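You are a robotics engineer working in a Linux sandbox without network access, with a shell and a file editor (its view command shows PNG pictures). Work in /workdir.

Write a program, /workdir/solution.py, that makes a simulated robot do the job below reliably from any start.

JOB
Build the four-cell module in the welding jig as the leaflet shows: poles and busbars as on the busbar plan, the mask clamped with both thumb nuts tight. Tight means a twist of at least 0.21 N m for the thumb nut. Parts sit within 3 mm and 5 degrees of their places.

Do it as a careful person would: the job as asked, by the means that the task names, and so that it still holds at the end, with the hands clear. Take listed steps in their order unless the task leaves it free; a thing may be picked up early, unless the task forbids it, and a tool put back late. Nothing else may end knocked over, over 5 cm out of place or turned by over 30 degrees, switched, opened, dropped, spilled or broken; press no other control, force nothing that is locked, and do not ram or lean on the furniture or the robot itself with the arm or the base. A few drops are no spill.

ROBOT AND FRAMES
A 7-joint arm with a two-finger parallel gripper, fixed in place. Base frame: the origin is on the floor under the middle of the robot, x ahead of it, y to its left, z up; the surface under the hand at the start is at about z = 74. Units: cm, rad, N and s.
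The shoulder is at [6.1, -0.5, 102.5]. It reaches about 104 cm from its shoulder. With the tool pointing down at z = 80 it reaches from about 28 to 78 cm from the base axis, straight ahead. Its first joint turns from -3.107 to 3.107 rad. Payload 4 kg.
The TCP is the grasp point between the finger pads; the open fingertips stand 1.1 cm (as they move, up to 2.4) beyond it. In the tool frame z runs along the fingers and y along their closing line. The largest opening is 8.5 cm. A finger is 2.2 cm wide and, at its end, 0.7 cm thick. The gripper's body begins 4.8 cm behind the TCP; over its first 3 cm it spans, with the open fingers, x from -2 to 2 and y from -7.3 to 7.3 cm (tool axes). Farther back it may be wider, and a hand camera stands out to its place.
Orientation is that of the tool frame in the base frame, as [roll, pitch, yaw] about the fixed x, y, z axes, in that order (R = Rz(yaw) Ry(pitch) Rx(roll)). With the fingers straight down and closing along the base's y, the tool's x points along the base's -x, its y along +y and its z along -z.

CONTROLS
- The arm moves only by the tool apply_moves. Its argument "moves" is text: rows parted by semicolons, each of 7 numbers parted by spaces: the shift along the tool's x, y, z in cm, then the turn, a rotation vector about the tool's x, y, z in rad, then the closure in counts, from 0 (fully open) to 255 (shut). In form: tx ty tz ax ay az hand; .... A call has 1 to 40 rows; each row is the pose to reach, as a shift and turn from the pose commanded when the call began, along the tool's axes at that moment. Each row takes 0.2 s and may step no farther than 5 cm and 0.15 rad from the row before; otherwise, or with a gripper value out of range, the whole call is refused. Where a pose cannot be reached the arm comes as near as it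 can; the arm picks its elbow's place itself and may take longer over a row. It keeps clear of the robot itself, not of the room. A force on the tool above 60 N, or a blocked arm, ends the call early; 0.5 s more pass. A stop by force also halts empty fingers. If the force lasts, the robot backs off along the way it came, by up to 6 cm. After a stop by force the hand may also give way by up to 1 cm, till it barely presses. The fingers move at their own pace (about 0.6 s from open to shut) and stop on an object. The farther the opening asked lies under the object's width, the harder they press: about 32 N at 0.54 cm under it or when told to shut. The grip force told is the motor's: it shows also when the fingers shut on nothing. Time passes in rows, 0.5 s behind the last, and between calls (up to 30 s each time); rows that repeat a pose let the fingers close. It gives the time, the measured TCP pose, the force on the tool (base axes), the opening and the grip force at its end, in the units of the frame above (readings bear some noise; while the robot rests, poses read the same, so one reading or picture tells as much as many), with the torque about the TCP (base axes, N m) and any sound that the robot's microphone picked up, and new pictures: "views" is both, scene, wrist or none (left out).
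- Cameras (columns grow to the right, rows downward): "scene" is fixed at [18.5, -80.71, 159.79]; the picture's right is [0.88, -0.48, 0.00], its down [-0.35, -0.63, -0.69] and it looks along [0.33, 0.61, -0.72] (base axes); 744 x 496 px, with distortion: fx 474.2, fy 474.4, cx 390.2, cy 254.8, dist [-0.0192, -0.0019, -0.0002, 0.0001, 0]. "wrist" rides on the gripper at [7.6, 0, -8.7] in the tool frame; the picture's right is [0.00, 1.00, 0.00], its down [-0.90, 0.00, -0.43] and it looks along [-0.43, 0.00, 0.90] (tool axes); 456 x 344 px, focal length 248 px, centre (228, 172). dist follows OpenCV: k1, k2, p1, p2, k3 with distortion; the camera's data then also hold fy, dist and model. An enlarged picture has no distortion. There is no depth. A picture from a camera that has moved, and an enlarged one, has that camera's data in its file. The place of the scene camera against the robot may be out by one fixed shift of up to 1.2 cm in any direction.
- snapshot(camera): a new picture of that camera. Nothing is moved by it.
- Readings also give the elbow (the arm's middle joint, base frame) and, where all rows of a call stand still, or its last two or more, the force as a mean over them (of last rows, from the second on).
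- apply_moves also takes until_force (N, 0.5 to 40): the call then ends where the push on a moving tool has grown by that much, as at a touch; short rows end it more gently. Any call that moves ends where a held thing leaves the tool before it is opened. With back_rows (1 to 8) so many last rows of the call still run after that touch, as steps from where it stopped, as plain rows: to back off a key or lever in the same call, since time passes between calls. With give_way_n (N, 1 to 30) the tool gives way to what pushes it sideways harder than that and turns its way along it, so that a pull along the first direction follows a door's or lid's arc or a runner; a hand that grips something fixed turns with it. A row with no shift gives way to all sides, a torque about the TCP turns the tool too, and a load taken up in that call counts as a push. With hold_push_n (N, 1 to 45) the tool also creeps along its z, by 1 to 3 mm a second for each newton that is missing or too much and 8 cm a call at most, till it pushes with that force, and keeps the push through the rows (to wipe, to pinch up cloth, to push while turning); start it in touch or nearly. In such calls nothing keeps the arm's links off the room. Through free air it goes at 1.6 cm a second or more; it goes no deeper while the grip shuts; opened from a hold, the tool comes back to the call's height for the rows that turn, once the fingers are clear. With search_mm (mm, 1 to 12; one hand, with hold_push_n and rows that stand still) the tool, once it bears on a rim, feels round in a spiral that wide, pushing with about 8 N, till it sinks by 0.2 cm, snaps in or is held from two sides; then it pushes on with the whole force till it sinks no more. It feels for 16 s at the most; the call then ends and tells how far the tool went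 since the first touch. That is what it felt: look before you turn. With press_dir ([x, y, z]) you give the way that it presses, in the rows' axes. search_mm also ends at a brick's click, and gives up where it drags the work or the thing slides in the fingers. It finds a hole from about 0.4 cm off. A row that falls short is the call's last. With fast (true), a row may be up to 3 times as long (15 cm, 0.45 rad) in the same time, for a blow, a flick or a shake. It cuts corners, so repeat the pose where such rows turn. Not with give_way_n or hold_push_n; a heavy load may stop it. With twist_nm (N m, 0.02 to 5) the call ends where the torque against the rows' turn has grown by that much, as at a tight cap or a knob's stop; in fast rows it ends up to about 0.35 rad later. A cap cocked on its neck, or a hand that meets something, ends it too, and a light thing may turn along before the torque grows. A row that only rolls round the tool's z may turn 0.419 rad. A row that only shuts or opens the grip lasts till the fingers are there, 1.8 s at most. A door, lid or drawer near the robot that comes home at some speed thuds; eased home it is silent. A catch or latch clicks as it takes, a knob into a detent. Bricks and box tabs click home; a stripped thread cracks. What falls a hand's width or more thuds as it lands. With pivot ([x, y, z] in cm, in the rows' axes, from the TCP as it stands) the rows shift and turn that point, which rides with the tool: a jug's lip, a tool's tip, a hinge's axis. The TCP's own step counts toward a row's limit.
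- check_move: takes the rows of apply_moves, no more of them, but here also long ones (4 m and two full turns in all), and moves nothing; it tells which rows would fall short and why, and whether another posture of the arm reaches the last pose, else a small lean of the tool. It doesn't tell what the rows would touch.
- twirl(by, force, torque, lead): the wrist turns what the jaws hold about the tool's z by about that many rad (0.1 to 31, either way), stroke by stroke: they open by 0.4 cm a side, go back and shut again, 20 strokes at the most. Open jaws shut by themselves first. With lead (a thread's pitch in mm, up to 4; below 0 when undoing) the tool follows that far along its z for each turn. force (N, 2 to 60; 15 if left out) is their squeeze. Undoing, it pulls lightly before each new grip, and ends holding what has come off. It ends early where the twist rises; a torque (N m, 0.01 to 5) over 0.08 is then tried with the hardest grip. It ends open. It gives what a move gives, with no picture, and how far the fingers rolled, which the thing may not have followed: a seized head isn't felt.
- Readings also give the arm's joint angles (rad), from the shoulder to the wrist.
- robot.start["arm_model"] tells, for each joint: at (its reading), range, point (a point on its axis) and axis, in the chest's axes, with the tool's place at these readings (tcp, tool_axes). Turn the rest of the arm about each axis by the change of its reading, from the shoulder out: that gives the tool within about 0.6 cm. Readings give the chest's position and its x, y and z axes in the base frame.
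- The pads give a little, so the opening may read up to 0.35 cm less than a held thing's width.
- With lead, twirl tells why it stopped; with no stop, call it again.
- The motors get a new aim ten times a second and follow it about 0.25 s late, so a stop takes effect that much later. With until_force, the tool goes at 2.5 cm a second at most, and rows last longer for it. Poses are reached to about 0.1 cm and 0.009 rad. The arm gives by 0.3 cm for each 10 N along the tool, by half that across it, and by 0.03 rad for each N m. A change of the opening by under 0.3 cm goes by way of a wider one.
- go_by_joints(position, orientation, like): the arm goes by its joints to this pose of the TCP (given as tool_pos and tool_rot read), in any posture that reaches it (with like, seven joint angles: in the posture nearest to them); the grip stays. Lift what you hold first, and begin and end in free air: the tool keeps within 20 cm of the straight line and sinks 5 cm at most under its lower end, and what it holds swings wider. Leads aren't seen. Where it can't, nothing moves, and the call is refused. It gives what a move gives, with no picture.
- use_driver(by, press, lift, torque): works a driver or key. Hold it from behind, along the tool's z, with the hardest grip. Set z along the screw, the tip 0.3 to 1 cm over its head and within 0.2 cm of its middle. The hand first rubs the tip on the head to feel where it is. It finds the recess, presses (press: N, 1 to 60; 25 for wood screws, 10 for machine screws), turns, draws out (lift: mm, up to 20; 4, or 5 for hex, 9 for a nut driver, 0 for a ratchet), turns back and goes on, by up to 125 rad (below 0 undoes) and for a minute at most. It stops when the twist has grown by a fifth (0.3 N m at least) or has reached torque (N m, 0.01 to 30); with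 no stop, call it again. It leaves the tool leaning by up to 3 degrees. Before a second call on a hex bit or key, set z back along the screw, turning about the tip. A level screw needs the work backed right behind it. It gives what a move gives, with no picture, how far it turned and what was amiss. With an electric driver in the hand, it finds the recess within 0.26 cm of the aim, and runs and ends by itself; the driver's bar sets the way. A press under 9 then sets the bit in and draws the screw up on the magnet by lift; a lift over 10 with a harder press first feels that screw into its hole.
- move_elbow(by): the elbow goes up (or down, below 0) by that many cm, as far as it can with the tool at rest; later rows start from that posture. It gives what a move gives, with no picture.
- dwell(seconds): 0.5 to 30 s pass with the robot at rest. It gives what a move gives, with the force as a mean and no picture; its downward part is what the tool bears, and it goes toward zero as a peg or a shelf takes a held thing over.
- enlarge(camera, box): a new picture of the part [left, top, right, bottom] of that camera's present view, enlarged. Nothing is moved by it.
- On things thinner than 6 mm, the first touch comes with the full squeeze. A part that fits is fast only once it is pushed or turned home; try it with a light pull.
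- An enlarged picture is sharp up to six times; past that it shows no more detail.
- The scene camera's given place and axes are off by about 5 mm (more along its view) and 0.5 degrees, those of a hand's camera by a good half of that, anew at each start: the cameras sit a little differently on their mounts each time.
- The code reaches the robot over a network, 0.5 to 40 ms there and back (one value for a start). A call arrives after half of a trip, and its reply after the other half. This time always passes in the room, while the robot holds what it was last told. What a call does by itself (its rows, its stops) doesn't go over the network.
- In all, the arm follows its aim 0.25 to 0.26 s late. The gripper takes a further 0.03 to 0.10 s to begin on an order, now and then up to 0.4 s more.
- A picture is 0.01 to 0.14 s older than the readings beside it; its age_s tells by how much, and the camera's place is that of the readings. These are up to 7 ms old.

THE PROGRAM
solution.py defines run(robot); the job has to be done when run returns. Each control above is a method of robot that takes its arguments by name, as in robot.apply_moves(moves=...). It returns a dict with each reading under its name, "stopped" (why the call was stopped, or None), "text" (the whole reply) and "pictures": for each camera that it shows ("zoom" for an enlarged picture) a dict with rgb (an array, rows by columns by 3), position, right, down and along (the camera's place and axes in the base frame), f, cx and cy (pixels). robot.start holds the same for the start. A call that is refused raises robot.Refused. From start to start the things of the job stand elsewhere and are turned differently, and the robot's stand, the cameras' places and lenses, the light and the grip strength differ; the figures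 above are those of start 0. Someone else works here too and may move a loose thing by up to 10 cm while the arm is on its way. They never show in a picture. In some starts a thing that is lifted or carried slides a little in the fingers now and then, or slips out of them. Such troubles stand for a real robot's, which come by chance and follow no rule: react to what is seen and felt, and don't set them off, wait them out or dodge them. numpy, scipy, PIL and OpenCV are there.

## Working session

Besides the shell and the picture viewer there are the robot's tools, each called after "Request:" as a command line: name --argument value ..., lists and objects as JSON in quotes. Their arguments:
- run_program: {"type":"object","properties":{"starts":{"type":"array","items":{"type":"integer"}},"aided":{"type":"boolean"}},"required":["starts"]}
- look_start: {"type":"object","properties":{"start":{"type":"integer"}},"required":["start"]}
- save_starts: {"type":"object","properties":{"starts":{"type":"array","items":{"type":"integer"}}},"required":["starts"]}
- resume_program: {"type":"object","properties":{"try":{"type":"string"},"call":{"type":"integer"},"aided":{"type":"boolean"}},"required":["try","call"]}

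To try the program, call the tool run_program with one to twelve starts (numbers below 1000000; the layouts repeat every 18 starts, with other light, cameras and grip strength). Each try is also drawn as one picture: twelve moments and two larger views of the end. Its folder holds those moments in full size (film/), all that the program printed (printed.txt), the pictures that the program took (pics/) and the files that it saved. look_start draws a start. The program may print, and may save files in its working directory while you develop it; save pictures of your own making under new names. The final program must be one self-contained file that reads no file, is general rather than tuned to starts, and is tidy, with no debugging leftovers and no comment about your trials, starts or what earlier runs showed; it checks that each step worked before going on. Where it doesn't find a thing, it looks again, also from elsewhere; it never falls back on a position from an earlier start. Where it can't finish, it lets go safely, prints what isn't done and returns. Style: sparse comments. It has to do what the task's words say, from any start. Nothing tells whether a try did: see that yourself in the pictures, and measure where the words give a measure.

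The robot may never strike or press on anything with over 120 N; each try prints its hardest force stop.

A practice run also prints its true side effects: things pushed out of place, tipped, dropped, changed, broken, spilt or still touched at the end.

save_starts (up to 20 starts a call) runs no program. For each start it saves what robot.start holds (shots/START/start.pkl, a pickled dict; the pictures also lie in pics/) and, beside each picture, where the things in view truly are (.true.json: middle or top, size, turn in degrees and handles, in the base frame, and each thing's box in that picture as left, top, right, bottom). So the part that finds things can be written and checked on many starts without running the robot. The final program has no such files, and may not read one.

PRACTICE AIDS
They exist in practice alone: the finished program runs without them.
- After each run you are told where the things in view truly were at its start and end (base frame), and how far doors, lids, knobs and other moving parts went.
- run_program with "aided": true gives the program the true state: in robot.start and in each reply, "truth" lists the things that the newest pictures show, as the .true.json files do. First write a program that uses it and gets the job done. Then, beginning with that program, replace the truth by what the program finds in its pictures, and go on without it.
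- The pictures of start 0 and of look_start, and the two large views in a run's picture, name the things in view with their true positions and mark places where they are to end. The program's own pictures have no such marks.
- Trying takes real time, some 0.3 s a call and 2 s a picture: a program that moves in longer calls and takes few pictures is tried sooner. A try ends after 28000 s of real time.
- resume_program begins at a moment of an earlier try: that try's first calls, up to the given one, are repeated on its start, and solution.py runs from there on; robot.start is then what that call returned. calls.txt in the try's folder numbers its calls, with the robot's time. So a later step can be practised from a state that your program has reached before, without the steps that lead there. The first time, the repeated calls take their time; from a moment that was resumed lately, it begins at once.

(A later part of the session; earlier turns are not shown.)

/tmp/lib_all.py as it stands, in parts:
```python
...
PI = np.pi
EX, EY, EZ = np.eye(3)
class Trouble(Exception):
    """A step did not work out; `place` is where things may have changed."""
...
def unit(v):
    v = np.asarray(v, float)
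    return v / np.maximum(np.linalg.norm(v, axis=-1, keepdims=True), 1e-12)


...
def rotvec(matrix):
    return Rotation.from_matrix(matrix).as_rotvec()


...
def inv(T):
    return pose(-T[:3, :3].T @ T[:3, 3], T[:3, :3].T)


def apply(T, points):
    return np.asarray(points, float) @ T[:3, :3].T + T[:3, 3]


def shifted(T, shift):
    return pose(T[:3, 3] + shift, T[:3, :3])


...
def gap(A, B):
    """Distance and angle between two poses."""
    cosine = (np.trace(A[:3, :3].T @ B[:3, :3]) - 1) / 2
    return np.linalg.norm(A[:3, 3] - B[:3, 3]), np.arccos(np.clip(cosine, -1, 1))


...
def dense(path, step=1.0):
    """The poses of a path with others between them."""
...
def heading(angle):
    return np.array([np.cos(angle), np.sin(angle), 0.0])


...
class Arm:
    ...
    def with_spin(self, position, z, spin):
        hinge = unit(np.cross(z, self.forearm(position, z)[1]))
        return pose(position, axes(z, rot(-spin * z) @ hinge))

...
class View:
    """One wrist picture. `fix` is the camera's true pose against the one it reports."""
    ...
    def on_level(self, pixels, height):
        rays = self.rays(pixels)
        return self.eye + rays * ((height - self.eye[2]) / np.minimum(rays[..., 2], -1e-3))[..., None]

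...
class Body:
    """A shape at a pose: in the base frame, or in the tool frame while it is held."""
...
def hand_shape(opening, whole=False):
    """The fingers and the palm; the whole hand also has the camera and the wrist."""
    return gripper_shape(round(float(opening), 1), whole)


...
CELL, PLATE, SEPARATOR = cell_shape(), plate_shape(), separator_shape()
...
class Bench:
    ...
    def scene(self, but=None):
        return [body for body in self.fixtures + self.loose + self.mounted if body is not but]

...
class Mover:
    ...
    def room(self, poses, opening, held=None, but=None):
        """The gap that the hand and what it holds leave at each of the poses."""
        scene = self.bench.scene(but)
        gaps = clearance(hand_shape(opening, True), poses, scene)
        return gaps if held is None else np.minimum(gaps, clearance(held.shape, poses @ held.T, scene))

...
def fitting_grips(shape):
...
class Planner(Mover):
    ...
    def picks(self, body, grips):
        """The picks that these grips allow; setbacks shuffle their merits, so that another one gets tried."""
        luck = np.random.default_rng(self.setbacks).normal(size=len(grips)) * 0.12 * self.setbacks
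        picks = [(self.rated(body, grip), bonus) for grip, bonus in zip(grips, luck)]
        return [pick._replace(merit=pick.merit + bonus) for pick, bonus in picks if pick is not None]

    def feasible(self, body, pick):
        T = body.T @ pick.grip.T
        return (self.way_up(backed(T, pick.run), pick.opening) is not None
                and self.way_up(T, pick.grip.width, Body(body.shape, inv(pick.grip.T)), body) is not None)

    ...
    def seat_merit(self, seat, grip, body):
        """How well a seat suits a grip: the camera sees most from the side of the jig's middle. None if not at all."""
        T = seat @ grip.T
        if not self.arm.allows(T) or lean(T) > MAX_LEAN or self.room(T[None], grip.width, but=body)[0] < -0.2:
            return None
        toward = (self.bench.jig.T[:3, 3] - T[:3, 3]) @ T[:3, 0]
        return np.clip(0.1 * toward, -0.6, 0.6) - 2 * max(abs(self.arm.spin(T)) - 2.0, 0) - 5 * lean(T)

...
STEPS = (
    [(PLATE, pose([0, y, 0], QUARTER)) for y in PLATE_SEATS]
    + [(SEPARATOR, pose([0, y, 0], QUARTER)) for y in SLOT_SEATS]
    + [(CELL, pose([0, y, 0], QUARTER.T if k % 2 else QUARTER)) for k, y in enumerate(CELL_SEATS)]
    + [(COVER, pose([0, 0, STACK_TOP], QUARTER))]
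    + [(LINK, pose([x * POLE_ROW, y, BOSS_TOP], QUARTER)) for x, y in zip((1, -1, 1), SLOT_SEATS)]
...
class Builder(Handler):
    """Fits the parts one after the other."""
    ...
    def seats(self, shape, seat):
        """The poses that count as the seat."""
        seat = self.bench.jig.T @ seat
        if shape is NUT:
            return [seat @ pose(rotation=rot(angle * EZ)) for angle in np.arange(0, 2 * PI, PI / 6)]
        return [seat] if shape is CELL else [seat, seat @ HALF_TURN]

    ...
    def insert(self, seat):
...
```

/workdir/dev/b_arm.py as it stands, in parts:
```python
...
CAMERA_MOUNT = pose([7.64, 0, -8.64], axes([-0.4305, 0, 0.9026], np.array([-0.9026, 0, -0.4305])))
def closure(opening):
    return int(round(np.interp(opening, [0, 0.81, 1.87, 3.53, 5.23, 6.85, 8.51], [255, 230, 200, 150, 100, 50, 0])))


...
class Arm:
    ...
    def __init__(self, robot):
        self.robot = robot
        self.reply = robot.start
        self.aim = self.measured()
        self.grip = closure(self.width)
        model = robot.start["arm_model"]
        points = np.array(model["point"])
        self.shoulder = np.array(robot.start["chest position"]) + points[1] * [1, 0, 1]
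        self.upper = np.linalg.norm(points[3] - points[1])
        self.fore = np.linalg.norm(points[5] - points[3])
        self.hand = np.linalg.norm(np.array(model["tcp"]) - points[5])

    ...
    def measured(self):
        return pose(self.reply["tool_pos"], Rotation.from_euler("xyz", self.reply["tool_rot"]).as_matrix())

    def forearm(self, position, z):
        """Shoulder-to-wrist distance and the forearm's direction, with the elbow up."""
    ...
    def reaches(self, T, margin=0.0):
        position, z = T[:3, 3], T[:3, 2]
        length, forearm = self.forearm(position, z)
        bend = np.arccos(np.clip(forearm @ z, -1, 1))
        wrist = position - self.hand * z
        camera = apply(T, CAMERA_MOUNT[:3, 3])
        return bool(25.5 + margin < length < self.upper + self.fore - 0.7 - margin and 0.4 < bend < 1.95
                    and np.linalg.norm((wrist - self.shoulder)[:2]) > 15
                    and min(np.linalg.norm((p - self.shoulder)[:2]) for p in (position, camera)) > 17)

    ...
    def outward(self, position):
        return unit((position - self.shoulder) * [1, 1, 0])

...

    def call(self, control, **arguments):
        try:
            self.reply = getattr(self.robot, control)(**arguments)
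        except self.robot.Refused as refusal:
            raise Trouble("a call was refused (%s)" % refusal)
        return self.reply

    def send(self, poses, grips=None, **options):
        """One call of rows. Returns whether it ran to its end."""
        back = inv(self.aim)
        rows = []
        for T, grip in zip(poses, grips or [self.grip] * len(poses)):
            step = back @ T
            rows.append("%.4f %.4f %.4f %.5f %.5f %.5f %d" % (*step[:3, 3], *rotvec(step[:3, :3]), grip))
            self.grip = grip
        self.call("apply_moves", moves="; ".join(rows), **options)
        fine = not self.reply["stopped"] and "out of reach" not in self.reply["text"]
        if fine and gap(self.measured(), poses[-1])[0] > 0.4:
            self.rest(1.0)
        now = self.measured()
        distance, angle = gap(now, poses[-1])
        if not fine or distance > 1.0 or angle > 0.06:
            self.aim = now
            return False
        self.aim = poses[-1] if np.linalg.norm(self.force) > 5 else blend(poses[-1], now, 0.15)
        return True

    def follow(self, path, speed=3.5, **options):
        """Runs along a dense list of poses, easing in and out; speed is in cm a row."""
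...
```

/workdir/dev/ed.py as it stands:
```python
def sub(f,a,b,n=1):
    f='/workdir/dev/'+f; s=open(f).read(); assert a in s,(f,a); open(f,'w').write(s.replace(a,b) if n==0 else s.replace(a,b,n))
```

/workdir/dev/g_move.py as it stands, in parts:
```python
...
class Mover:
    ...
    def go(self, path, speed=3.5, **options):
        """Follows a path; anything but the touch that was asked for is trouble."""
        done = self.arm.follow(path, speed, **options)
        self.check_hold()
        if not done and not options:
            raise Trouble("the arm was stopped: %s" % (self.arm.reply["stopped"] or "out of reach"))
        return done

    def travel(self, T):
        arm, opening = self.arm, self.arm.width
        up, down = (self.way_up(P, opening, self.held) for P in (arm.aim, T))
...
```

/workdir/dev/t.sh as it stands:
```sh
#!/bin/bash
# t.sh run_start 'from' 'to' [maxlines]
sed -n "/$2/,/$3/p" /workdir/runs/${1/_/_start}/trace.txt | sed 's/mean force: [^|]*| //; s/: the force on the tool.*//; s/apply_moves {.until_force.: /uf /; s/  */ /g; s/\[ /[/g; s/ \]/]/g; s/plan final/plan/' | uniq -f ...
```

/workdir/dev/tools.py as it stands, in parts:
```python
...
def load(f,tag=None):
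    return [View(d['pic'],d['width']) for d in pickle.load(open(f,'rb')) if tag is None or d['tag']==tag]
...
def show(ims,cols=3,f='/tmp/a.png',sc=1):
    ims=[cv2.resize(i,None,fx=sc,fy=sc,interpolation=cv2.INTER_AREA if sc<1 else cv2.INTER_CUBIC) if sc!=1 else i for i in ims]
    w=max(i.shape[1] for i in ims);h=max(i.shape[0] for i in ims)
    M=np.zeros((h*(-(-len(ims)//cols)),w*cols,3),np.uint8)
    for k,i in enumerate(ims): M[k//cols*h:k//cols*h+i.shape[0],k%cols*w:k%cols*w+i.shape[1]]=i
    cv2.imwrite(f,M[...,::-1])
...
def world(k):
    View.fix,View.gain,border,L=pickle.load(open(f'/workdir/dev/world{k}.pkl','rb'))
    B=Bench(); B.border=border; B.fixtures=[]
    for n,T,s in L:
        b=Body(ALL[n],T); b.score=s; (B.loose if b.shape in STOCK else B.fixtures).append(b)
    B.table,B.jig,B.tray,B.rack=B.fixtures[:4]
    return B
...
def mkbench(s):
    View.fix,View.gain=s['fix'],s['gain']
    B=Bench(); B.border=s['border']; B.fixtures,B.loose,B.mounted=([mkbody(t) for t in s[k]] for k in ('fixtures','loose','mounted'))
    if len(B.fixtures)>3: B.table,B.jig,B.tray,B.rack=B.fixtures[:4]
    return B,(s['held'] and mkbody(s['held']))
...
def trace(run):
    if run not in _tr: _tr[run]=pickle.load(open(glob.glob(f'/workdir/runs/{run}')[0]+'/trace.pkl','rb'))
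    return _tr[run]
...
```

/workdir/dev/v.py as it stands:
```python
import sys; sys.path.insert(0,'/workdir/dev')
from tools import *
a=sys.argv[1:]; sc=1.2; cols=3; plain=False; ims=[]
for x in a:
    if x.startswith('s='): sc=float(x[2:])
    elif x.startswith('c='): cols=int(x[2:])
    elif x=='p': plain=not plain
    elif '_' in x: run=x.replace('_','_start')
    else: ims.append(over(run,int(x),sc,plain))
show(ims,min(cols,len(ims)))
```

```bash
cd /workdir/dev; cat >> tools.py <<'E'
class _R: pass
def mk(run,n):
    t=trace(run); r=_R(); am=t['start']['arm_model']
    r.start={'arm_model':am,'chest position':[0,0,102.48],'tool_pos':[45,0,110],'tool_rot':[PI,0,PI],'width':8.5,'joint angles':am['at']}
    S={v['n']:v['state'] for v in t['views']}; S.update(t['states']); k=max(k for k in S if k<=n)
    m=Builder(r); m.bench,m.held=mkbench(S[k]); m.arm.aim=S[k]['aim']; return m
def P_(T): return "%s r%s" % (T[:3, 3].round(2), np.round(np.degrees(rotvec(T[:3, :3])), 1))
E
W=200 ./t.sh 018_51 'STEP 4' 'END' 30 ; python - <<'E'
from tools import *
m=mk('018_start51',1000)
for b in m.bench.scene(): print(b.shape.name,P_(b.T),round(b.score,2))
s=[b for b in m.bench.loose if b.shape is SEPARATOR][0]
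ps=m.picks(s,fitting_grips(SEPARATOR)); print(len(ps))
for p in ps:
    T=s.T@p.grip.T
    print(p.merit,m.feasible(s,p),[m.seat_merit(x,p.grip,s) for x in m.seats(*STEPS[4])])
    poses=dense([T,shifted(T,10*EZ)]); print(m.room(poses,0.3,Body(SEPARATOR,inv(p.grip.T)),s))
E
```

```text
 351.6 #187 STEP 4 separator
 351.6 #187 take separator[83.88 -30.27 74.09] r[-1.4 0.8 -83.7] 
 351.6 #187 TROUBLE plan the separator cannot be gripped where it is
 351.6 #187 recover 
 351.6 #187 look_again 
 373.7 #200 STEP 4 separator
 373.7 #200 take separator[83.88 -30.27 74.09] r[-1.4 0.8 -83.7] 
 373.7 #200 TROUBLE plan the separator cannot be gripped where it is
 373.7 #200 recover 
 373.7 #200 look_again 
 390.9 #213 STEP 4 separator
 390.9 #213 take separator[83.88 -30.27 74.09] r[-1.4 0.8 -83.7] 
 390.9 #213 TROUBLE plan the separator cannot be gripped where it is
 390.9 #213 recover 
 390.9 #213 look_again 
 409.1 #226 STEP 4 separator
 409.1 #226 take separator[83.88 -30.27 74.09] r[-1.4 0.8 -83.7] 
 409.1 #226 TROUBLE plan the separator cannot be gripped where it is
 409.1 #226 recover 
 409.1 #226 look_again 
 426.7 #239 STEP 4 separator
 426.7 #239 take separator[83.88 -30.27 74.09] r[-1.4 0.8 -83.7] 
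 426.7 #239 TROUBLE plan the separator cannot be gripped where it is
 426.7 #239 recover 
 426.7 #239 look_again 
 444.0 #252 STEP 4 separator
 444.0 #252 take separator[83.88 -30.27 74.09] r[-1.4 0.8 -83.7] 
 444.0 #252 TROUBLE plan the separator cannot be gripped where it is
 444.0 #252 recover 
 444.0 #252 look_again 
table [50.    0.   73.97] r[0. 0. 0.] 0.0
jig [ 55.97 -10.94  75.17] r[0.  0.1 0. ] 0.7
tray [ 52.46 -41.38  74.77] r[-0.  -0.   0.1] 0.85
rack [53.42 19.05 74.77] r[0. 0. 0.] 0.57
leaflet [ 79.17 -51.83  74.32] r[  3.5 -61.    6.5] 0.79
plan [79.31  8.78 73.96] r[  2.9 -61.6   2.6] 0.63
cell [70.24  5.31 73.97] r[  0.    0.  -32.2] 0.72
cell [43.44  0.66 74.  ] r[-0.  -0.  54.6] 0.59
cell [51.66 36.31 73.97] r[ 0.  -0.  40.1] 0.48
cell [51.94 28.03 74.77] r[  0.    0.  -28.8] 0.69
cover [ 54.48 -41.42  75.77] r[ 0. -0. 90.] 0.6
separator [ 83.88 -30.27  74.09] r[ -1.4   0.8 -83.7] 0.52
mask [ 67.74 -51.05  74.32] r[ 9.8  8.6 81.9] 0.73
thumb nut [ 43.14 -53.32  74.55] r[-0.8  1.2 10.1] 0.75
thumb nut [ 40.35 -13.61  73.97] r[ -0.   -0.  -78.3] 0.62
red end busbar [ 43.52 -33.97  75.77] r[ -0.   -0.  -89.8] 0.77
black end busbar [ 43.52 -41.43  75.77] r[-0.  -0.  89.8] 0.71
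link busbar [ 48.65 -41.32  75.77] r[ 0.   0.  92.2] 0.83
link busbar [ 48.5  -48.91  75.77] r[  0.    0.  -90.1] 0.82
link busbar [ 48.5  -33.96  75.77] r[ -0.   -0.  -90.2] 0.76
end plate [55.96 -3.72 75.18] r[ -0.    0.1 -90. ] 0.83
end plate [ 55.97 -18.16  75.17] r[ 0.1  0.  90. ] 0.84
separator [55.96 -7.86 75.17] r[ -0.    0.1 -90. ] 0.88
separator [ 55.97 -10.94  75.17] r[ -0.    0.1 -90. ] 0.83
0
```

```bash
cd /workdir/dev; python - <<'E'
from tools import *
ims=[cv2.imread(f'/workdir/runs/018_start{k}/film/00_0s.png')[...,::-1] for k in (36,37,40,51,43,48)]
show(ims,3,sc=0.75)
E
W=200 ./t.sh 018_51 'take_stock' 'STEP 0' 40 | grep -v "^ *[0-9.]* #[0-9]* \(table\|jig\|tray\|rack\|cell\|end\|link\|red\|black\)"
```

```text
 0.0 #0 take_stock
 29.1 #21 find_parts cpu 56
 81.4 #39 seek separator 1 528 [] cpu 9
 81.4 #39 seek separator 3 528 ['[59.48 10.5 74.48] r[0.6 1.5 -93.1] 0.63', '[59.56 18.03 74.92] r[2.8 1.4 -90.9] 0.56'] cpu 31
 81.4 #39 find_parts cpu 31
 81.4 #39 find_parts cpu 68
 124.9 #48 find_parts cpu 44
 124.9 #48 fix [0.17 -0.13 0.15] r[-0. 0.1 -0.3] ground 73.97192460467632
 124.9 #48 leaflet [79.17 -51.83 74.32] r[3.5 -61. 6.5] 0.79
 124.9 #48 plan [79.31 8.78 73.96] r[2.9 -61.6 2.6] 0.63
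 124.9 #48 separator [59.48 10.5 74.48] r[0.6 1.5 -93.1] 0.63
 124.9 #48 separator [59.56 18.03 74.92] r[2.8 1.4 -90.9] 0.56
 124.9 #48 cover [54.48 -41.42 75.77] r[0. -0. 90.] 0.60
 124.9 #48 separator [83.88 -30.27 74.09] r[-1.4 0.8 -83.7] 0.52
 124.9 #48 mask [67.74 -51.05 74.32] r[9.8 8.6 81.9] 0.73
 124.9 #48 thumb nut [43.14 -53.32 74.55] r[-0.8 1.2 10.1] 0.75
 124.9 #48 thumb nut [40.35 -13.61 73.97] r[-0. -0. -78.3] 0.62
 124.9 #48 STEP 0 end plate
```

View /tmp/a.png

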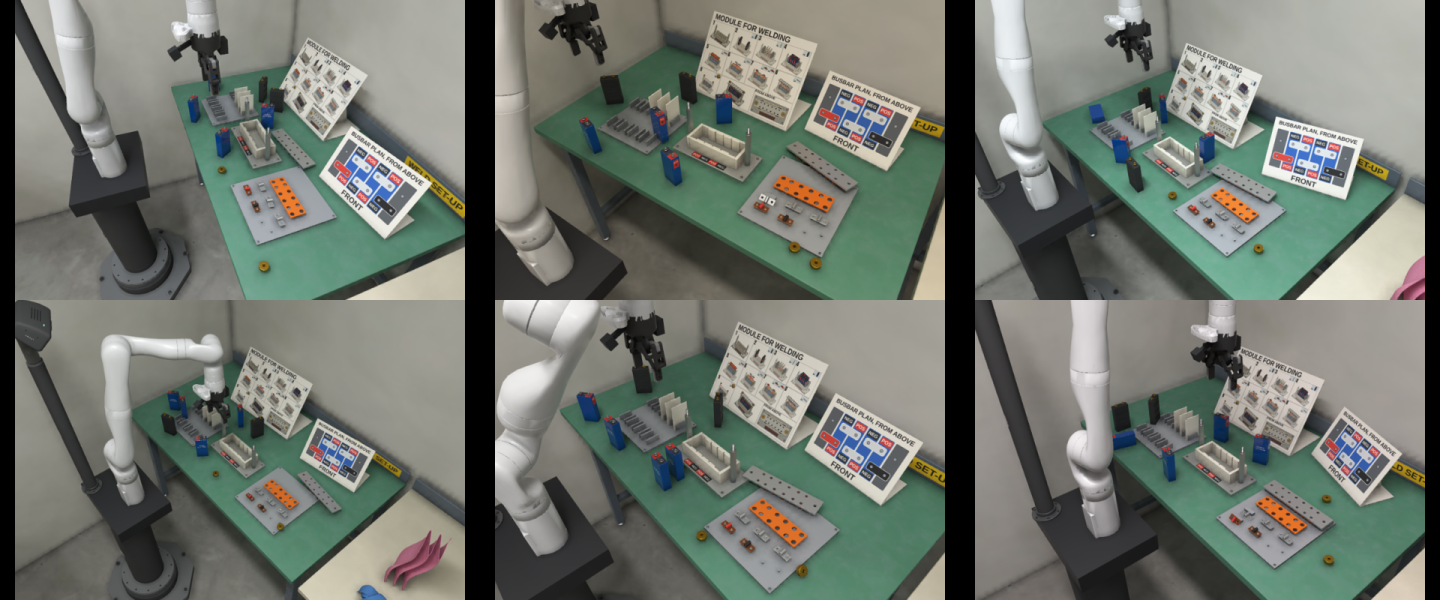

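```bash
cd /workdir/dev; W=200 ./t.sh 018_48 'STEP 8' 'STEP 9' 40 | grep -v -E "hold|insert|hover|lowered|uf |left at|inspect";  W=200 ./t.sh 018_48 'STEP 12' 'END' 30 | grep -v -E "hold|insert|hover|lowered|uf |left at|inspect"
```

```text
 521.2 #265 STEP 8 cell
 521.2 #265 take cell[35.81 32.29 76.84] r[62.2 -80.2 -79.6] 
 521.2 #265 plan False open 4.9/2.7 run 5.7 lean 0.79/0.79 spin 0.31 merit 1.95 to [37.5 49.5 73.96] r[0. 0. 180.]
 531.0 #268 confirm cell True [35.8 32.33 76.66] r[61.7 -79.9 -79.9] 0.60
 531.0 #268 plan False open 4.9/2.7 run 5.7 lean 0.79/0.79 spin 0.32 merit 1.96 to [37.5 49.5 73.96] r[0. 0. 180.]
 538.8 #272 confirm cell True [36.01 32.68 76.66] r[62.9 -78.4 -78.4] 0.59
 538.8 #272 confirm cell True [35.89 32.31 76.66] r[61.8 -79.9 -79.9] 0.61
 547.2 #276 TROUBLE take the grip on the cell is 3.3 cm wide
 547.2 #276 recover 
 547.2 #276 look_again 
 565.6 #289 confirm cell True [35.83 32.3 76.82] r[62.6 -79.5 -79.6] 0.60
 565.6 #289 STEP 8 cell
 565.6 #289 take cell[35.83 32.3 76.82] r[62.6 -79.5 -79.6] 
 565.6 #289 plan False open 4.9/2.7 run 5.7 lean 0.79/0.79 spin 0.32 merit 2.11 to [37.5 49.5 73.96] r[0. 0. 180.]
 579.2 #292 confirm cell True [35.81 32.28 76.66] r[61.9 -79.7 -79.7] 0.62
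 579.2 #292 plan False open 4.9/2.7 run 5.7 lean 0.79/0.79 spin 0.34 merit 2.11 to [37.5 49.5 73.96] r[0. 0. 180.]
 587.0 #296 confirm cell True [35.99 32.57 76.66] r[62.8 -78.5 -78.5] 0.58
 587.0 #296 confirm cell True [35.89 32.26 76.66] r[61.9 -79.8 -79.8] 0.64
 593.9 #299 set_down 
 609.5 #306 take cell[37.5 49.48 73.97] r[-0.3 -0.4 -179.9] 
 609.5 #306 plan True open 7.6/5.4 run 5.6 lean 0.01/0.00 spin -1.00 merit 2.59 to [50.91 -5.64 75.15] r[-0.1 0.1 -89.9]
 614.9 #309 confirm cell True [37.44 49.71 73.96] r[0. 0. -179.5] 0.60
 614.9 #309 plan True open 7.6/5.4 run 5.6 lean 0.00/0.00 spin -1.00 merit 2.59 to [50.91 -5.64 75.15] r[-0.1 0.1 -89.9]
 619.4 #313 confirm cell True [37.47 49.71 73.96] r[0. 0. 179.9] 0.71
 619.4 #313 confirm cell True [37.45 49.71 73.96] r[0. -0. -179.8] 0.67
 656.0 #336 STEP 9 cover
 829.8 #449 STEP 12 link busbar
 829.8 #449 take link busbar[41.79 -24.84 74.76] r[0. -0. 90.2] 
 829.8 #449 TROUBLE plan the link busbar cannot be gripped where it is
 829.8 #449 recover 
 829.8 #449 look_again 
 848.1 #462 confirm red end busbar True [37.42 -23.9 75.38] r[40.8 -41.7 -82.5] 0.53
 848.1 #462 confirm black end busbar True [38.42 -31.48 75.76] r[0. 0. 90.3] 0.56
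 848.1 #462 confirm link busbar True [41.77 -24.82 74.76] r[0. 0. 90.1] 0.69
 848.1 #462 STEP 12 link busbar
 848.1 #462 take link busbar[41.77 -24.82 74.76] r[0. 0. 90.1] 
 848.1 #462 TROUBLE plan the link busbar cannot be gripped where it is
 848.1 #462 recover 
 848.1 #462 look_again 
 866.2 #475 confirm red end busbar True [37.42 -23.9 75.36] r[41. -42.2 -82.6] 0.55
 866.2 #475 confirm black end busbar True [38.42 -31.51 75.76] r[0. -0. 90.1] 0.56
 866.2 #475 confirm link busbar True [41.79 -24.84 74.76] r[0. -0. 90.1] 0.67
 866.2 #475 STEP 12 link busbar
 866.2 #475 take link busbar[41.79 -24.84 74.76] r[0. -0. 90.1] 
 866.2 #475 TROUBLE plan the link busbar cannot be gripped where it is
 866.2 #475 recover 
 866.2 #475 look_again 
 884.8 #488 confirm red end busbar True [37.43 -23.92 75.34] r[41.2 -42.6 -82.3] 0.55
 884.8 #488 confirm black end busbar True [38.43 -31.53 75.76] r[0. -0. 90.3] 0.56
 884.8 #488 confirm link busbar True [41.78 -24.84 74.76] r[0. -0. 90.6] 0.63
 884.8 #488 STEP 12 link busbar
 884.8 #488 take link busbar[41.78 -24.84 74.76] r[0. -0. 90.6] 
 884.8 #488 TROUBLE plan the link busbar cannot be gripped where it is
 884.8 #488 recover 
 884.8 #488 look_again 
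 903.1 #501 confirm red end busbar True [37.43 -23.91 75.35] r[41.8 -42.7 -83.1] 0.56
```

```bash
cd /workdir/dev; W=200 ./t.sh 018_48 'STEP 10' 'STEP 12' 60 | grep -v -E "hold|insert|hover|lowered|uf |left at|inspect"; python - <<'E'
from tools import *
t=trace('018_start48'); print([v['n'] for v in t['views'] if v['n']>355][:40])
E
python v.py s=1 c=4 018_48 43 45 272 296 | tail -1
```

```text
 702.1 #362 STEP 10 link busbar
 702.1 #362 plan False open 6.9/4.7 run 2.4 lean 0.03/0.39 spin 0.61 merit 1.38 to [64.5 -7.5 73.96] r[0. 0. 0.]
 702.1 #362 take link busbar[41.6 -24.63 74.67] r[15.5 17.8 89.5] 
 702.1 #362 plan False open 6.9/4.7 run 2.4 lean 0.03/0.39 spin 0.61 merit 1.38 to [64.5 -7.5 73.96] r[0. 0. 0.]
 710.1 #365 confirm link busbar True [41.59 -24.63 74.65] r[15.6 17.7 89.7] 0.74
 710.1 #365 plan False open 6.9/4.7 run 2.4 lean 0.03/0.39 spin 0.62 merit 1.38 to [64.5 -7.5 73.96] r[0. 0. 0.]
 715.9 #369 confirm link busbar True [41.69 -24.63 74.59] r[15.8 17. 90.1] 0.76
 715.9 #369 confirm link busbar True [41.7 -24.61 74.76] r[-0. -0. 91.] 0.82
 728.8 #375 TROUBLE take the grip on the link busbar is 0.9 cm wide
 728.8 #375 recover 
 728.8 #375 look_again 
 748.4 #388 confirm red end busbar True [37.44 -23.91 75.37] r[40.3 -41.2 -82.9] 0.55
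 748.4 #388 confirm black end busbar True [38.44 -31.5 75.76] r[0. -0. 89.6] 0.56
 748.4 #388 confirm link busbar True [43.41 -31.51 75.76] r[-0. -0. -90.] 0.69
 748.4 #388 confirm link busbar True [43.41 -38.99 75.76] r[-0. -0. -90.4] 0.67
 748.4 #388 confirm link busbar True [41.79 -24.84 74.76] r[0. -0. 90.2] 0.66
 748.4 #388 STEP 10 link busbar
 748.4 #388 TROUBLE plan the link busbar cannot be gripped where it is
 748.4 #388 plan True open 4.0/1.8 run 2.2 lean 0.00/0.00 spin -0.87 merit 1.84 to [52.52 2.06 86.56] r[-0.1 0.1 -89.9]
 748.4 #388 take link busbar[43.41 -31.51 75.76] r[-0. -0. -90.] 
 748.4 #388 plan True open 4.0/1.8 run 2.2 lean 0.00/0.00 spin -0.87 merit 1.84 to [52.52 2.06 86.56] r[-0.1 0.1 -89.9]
 756.6 #391 confirm link busbar True [43.44 -31.52 75.76] r[-0. -0. -90.1] 0.76
 756.6 #391 plan True open 4.0/1.8 run 2.2 lean 0.00/0.00 spin -0.87 merit 1.90 to [52.52 2.06 86.56] r[-0.1 0.1 -89.9]
 761.6 #395 confirm link busbar True [43.47 -31.53 75.76] r[-0. -0. -90.] 0.83
 761.6 #395 confirm link busbar True [43.47 -31.53 75.76] r[-0. -0. -90.] 0.80
 784.6 #413 STEP 11 link busbar
 784.6 #413 TROUBLE plan the link busbar cannot be gripped where it is
 784.6 #413 take link busbar[43.41 -38.99 75.76] r[-0. -0. -90.4] 
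 784.6 #413 plan True open 4.0/1.8 run 2.2 lean 0.00/0.00 spin -0.77 merit 1.81 to [49.32 -1.03 86.56] r[0.1 0.1 90.1]
 791.0 #416 confirm link busbar True [43.44 -39.02 75.76] r[-0. -0. -90.1] 0.76
 791.0 #416 plan True open 4.0/1.8 run 2.2 lean 0.00/0.00 spin -0.76 merit 1.81 to [49.32 -1.03 86.56] r[0.1 0.1 90.1]
 795.8 #420 confirm link busbar True [43.51 -39.04 75.76] r[-0. -0. -90.2] 0.81
 795.8 #420 confirm link busbar True [43.48 -39.04 75.76] r[-0. -0. -89.7] 0.73
 816.2 #433 give way False
 829.8 #449 STEP 12 link busbar
[362, 365, 369, 379, 382, 385, 388, 391, 395, 401, 404, 407, 413, 416, 420, 426, 429, 432, 437, 440, 445, 449, 453, 456, 459, 462, 466, 469, 472, 475, 479, 482, 485, 488, 492, 495, 498, 501, 505, 508]
```

View /tmp/a.png

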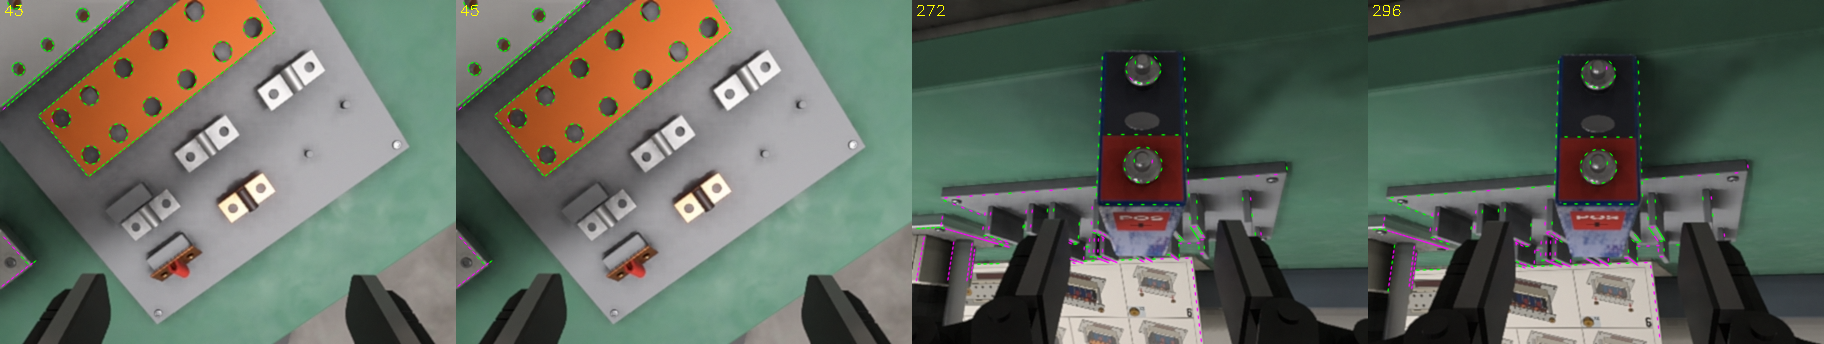

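```bash
cd /workdir/dev; mkdir -p old/v4; cp [a-x]_*.py old/v4/; python - <<'E'
from tools import *
# table's left edge from the scene picture
for f in sorted(glob.glob('/workdir/shots/*/start.pkl'),key=lambda f:int(f.split('/')[3])):
    s=pickle.load(open(f,'rb')); k=int(f.split('/')[3]); v=View(s['pictures']['scene'],8.5)
    r,g,b=cv2.GaussianBlur(v.rgb,(0,0),1).astype(float).transpose(2,0,1)
    m=((g>1.2*r)&(g>1.05*b)&(g>30)).astype(np.uint8); m=cv2.morphologyEx(m,cv2.MORPH_OPEN,np.ones((3,3),np.uint8))
    n,lab,st,_=cv2.connectedComponentsWithStats(m); 
    keep=np.isin(lab,1+np.flatnonzero(st[1:,4]>150))
    P=v.on_level(np.argwhere(keep)[:,::-1],74.)
    try: J=world(k%18).jig.T[1,3]+61
    except Exception: J=np.nan
    print(k,'%.1f %.1f  true %.1f'%(P[:,1].max(),np.percentile(P[:,1],99.9),J), v.eye)
m=mk('018_start40',100)
def maxy(T,w=8.5):
    s=hand_shape(w,True); P=np.concatenate([apply(T,k[:3]+k[3:6]*np.array(list(itertools.product((1,-1),repeat=3)))) for k in s.blocks]); return P[:,1].max()
a=m.arm
for an,sp in ((1.05,PI/2),(0.65,-PI/2)):
    T=a.with_spin(a.shoulder*[1,1,0]+46*heading(an)+113*EZ,-EZ,sp); print(an,T[:3,3],T[:3,0],maxy(T))
E
```

```text
0 56.1 55.6  true 54.9 [ 18.247 -80.841 160.221]
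1 51.7 51.1  true 50.0 [ 19.654 -75.156 165.52 ]
2 59.0 58.5  true 55.0 [ -5.197 -48.824 174.748]
3 46.0 45.7  true 45.1 [ 17.814 -80.917 169.131]
4 48.1 47.3  true 45.1 [  -6.698 -102.673  113.706]
5 54.5 53.9  true 49.9 [ 20.458 -89.639 151.672]
6 61.7 61.3  true 54.9 [  -4.439 -147.729  188.869]
7 57.2 56.8  true 55.0 [  2.042 -74.18  203.94 ]
8 59.2 58.9  true 60.0 [ 10.418 -59.879 159.319]
9 56.0 55.7  true 54.9 [ 14.79  -56.18  172.286]
10 48.0 47.0  true 55.1 [ 22.758  45.668 162.559]
11 55.8 55.7  true 55.1 [  1.91   46.989 170.347]
12 60.7 60.2  true 60.0 [ -6.355 -47.773 164.918]
13 46.9 46.6  true 45.0 [ -23.168 -109.07   159.556]
14 61.0 60.6  true 59.9 [ -6.336 -66.746 163.693]
15 51.9 51.7  true 50.0 [ 13.401 -92.132 202.639]
16 62.7 62.2  true 60.0 [ 29.902 -67.065 161.755]
17 46.8 46.4  true 45.0 [ 15.623 -83.845 162.266]
19 51.1 50.4  true 50.0 [ -7.726 -71.753 148.236]
24 58.4 57.7  true 54.9 [  4.872 -67.222 165.823]
28 53.2 52.8  true 55.1 [ -12.688 -119.624  216.205]
34 62.4 62.1  true 60.0 [ -40.222 -113.921  182.063]
1000 55.7 54.9  true 55.1 [ 12.252  32.157 167.602]
1001 54.1 53.4  true 55.1 [ 10.156 -75.432 154.309]
1.05 [ 29.098  39.901 113.   ] [-0.867  0.498  0.   ] 47.72291228382356
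0.65 [ 42.83   27.839 113.   ] [ 0.605 -0.796  0.   ] 34.56467164442628
```

```bash
cd /workdir/dev; python - <<'E'
from ed import sub
# --- arm: posture
sub('b_arm.py','''        bend = np.arccos(np.clip(forearm @ z, -1, 1))
        wrist = position - self.hand * z
        camera = apply(T, CAMERA_MOUNT[:3, 3])
        return bool(25.5 + margin < length < self.upper + self.fore - 0.7 - margin and 0.4 < bend < 1.95
                    and np.linalg.norm((wrist - self.shoulder)[:2]) > 15
''','''        bend = np.arccos(np.clip(forearm @ z, -1, 1))
        wrist = (position - self.hand * z - self.shoulder) * [1, 1, 0]
        camera = apply(T, CAMERA_MOUNT[:3, 3])
        return bool(25.5 + margin < length < self.upper + self.fore - 0.7 - margin and 0.4 + 0.07 * margin < bend < 1.95
                    and np.linalg.norm(wrist) > 15 + 1.5 * margin and np.cross(z, forearm) @ np.cross(wrist, EZ) > 0
''')
sub('b_arm.py','''    def call(self, control, **arguments):''','''    def twisted(self):
        """Whether the shoulder or the wrist has swung over to its other side, where the joints soon run out."""
        _, shoulder, upper, _, fore, wrist, _ = self.reply["joint angles"]
        return abs(upper) > (0.8 if shoulder < 0 else 2.0) or abs(fore) > 2.0 or wrist < 0

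    def untwist(self, position):
        """Goes by the joints to the usual posture: elbow up, tool straight down."""
        out = self.outward(position)
        angles = Rotation.from_matrix(self.with_spin(position, -EZ, 0)[:3, :3]).as_euler("xyz")
        self.call("go_by_joints", position=position.tolist(), orientation=angles.tolist(),
                  like=[float(np.arctan2(out[1], out[0])), 0.25, 0, 1.4, 0, 1.5, 0])
        self.aim = self.measured()

    def call(self, control, **arguments):''')
sub('b_arm.py','''            self.aim = now
            return False
''','''            self.aim = now
            self.trail = [start] + poses[:int(np.argmin([gap(now, T)[0] for T in poses]))]
            return False
''')
sub('b_arm.py','''        back = inv(self.aim)
        rows = []
''','''        start, rows = self.aim, []
''')
sub('b_arm.py','step = back @ T','step = inv(start) @ T')
sub('b_arm.py','''        self.grip = closure(self.width)
        model''','''        self.grip, self.trail = closure(self.width), []
        model''')
# --- mover
sub('g_move.py','''        if not done and not options:
            raise Trouble("the arm was stopped: %s" % (self.arm.reply["stopped"] or "out of reach"))
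''','''        if not done and not options:
            reason = self.arm.reply["stopped"]
            if reason:
                self.arm.follow([T for T in self.arm.trail[::-1] if gap(T, self.arm.aim)[0] < 8] + [], 1.0)
            raise Trouble("the arm was stopped: %s" % (reason or "out of reach"))
''')
E
sed -n 1,12p ed.py; python - <<'E'
import sys; sys.path.insert(0,'/workdir/dev')
from tools import *
m=mk('018_start42',520); a=m.arm
for T in (a.with_spin(np.array([45,0,90.]),-EZ,0),):
    z=T[:3,2]; f=a.forearm(T[:3,3],z)[1]; w=(T[:3,3]-a.hand*z-a.shoulder)*[1,1,0]; print(np.cross(z,f)@np.cross(w,EZ),a.reaches(T))
T=a.aim; z=T[:3,2]; l,f=a.forearm(T[:3,3],z); w=(T[:3,3]-a.hand*z-a.shoulder)*[1,1,0]; print(P_(T),z,l,f,w,unit(np.cross(z,f))@unit(np.cross(w,EZ)),np.arccos(f@z))
E
```

```text
def sub(f,a,b,n=1):
    f='/workdir/dev/'+f; s=open(f).read(); assert a in s,(f,a); open(f,'w').write(s.replace(a,b) if n==0 else s.replace(a,b,n))
29.213980961190906 True
[ 40.77 -13.75  79.35] r[113.7 -75.9  60.8] [ 0.318 -0.769 -0.555] 27.405821923213292 [-0.218 -0.088 -0.972] [24.799 10.037 -0.   ] -0.16221446230865127 1.0027647883383852
```

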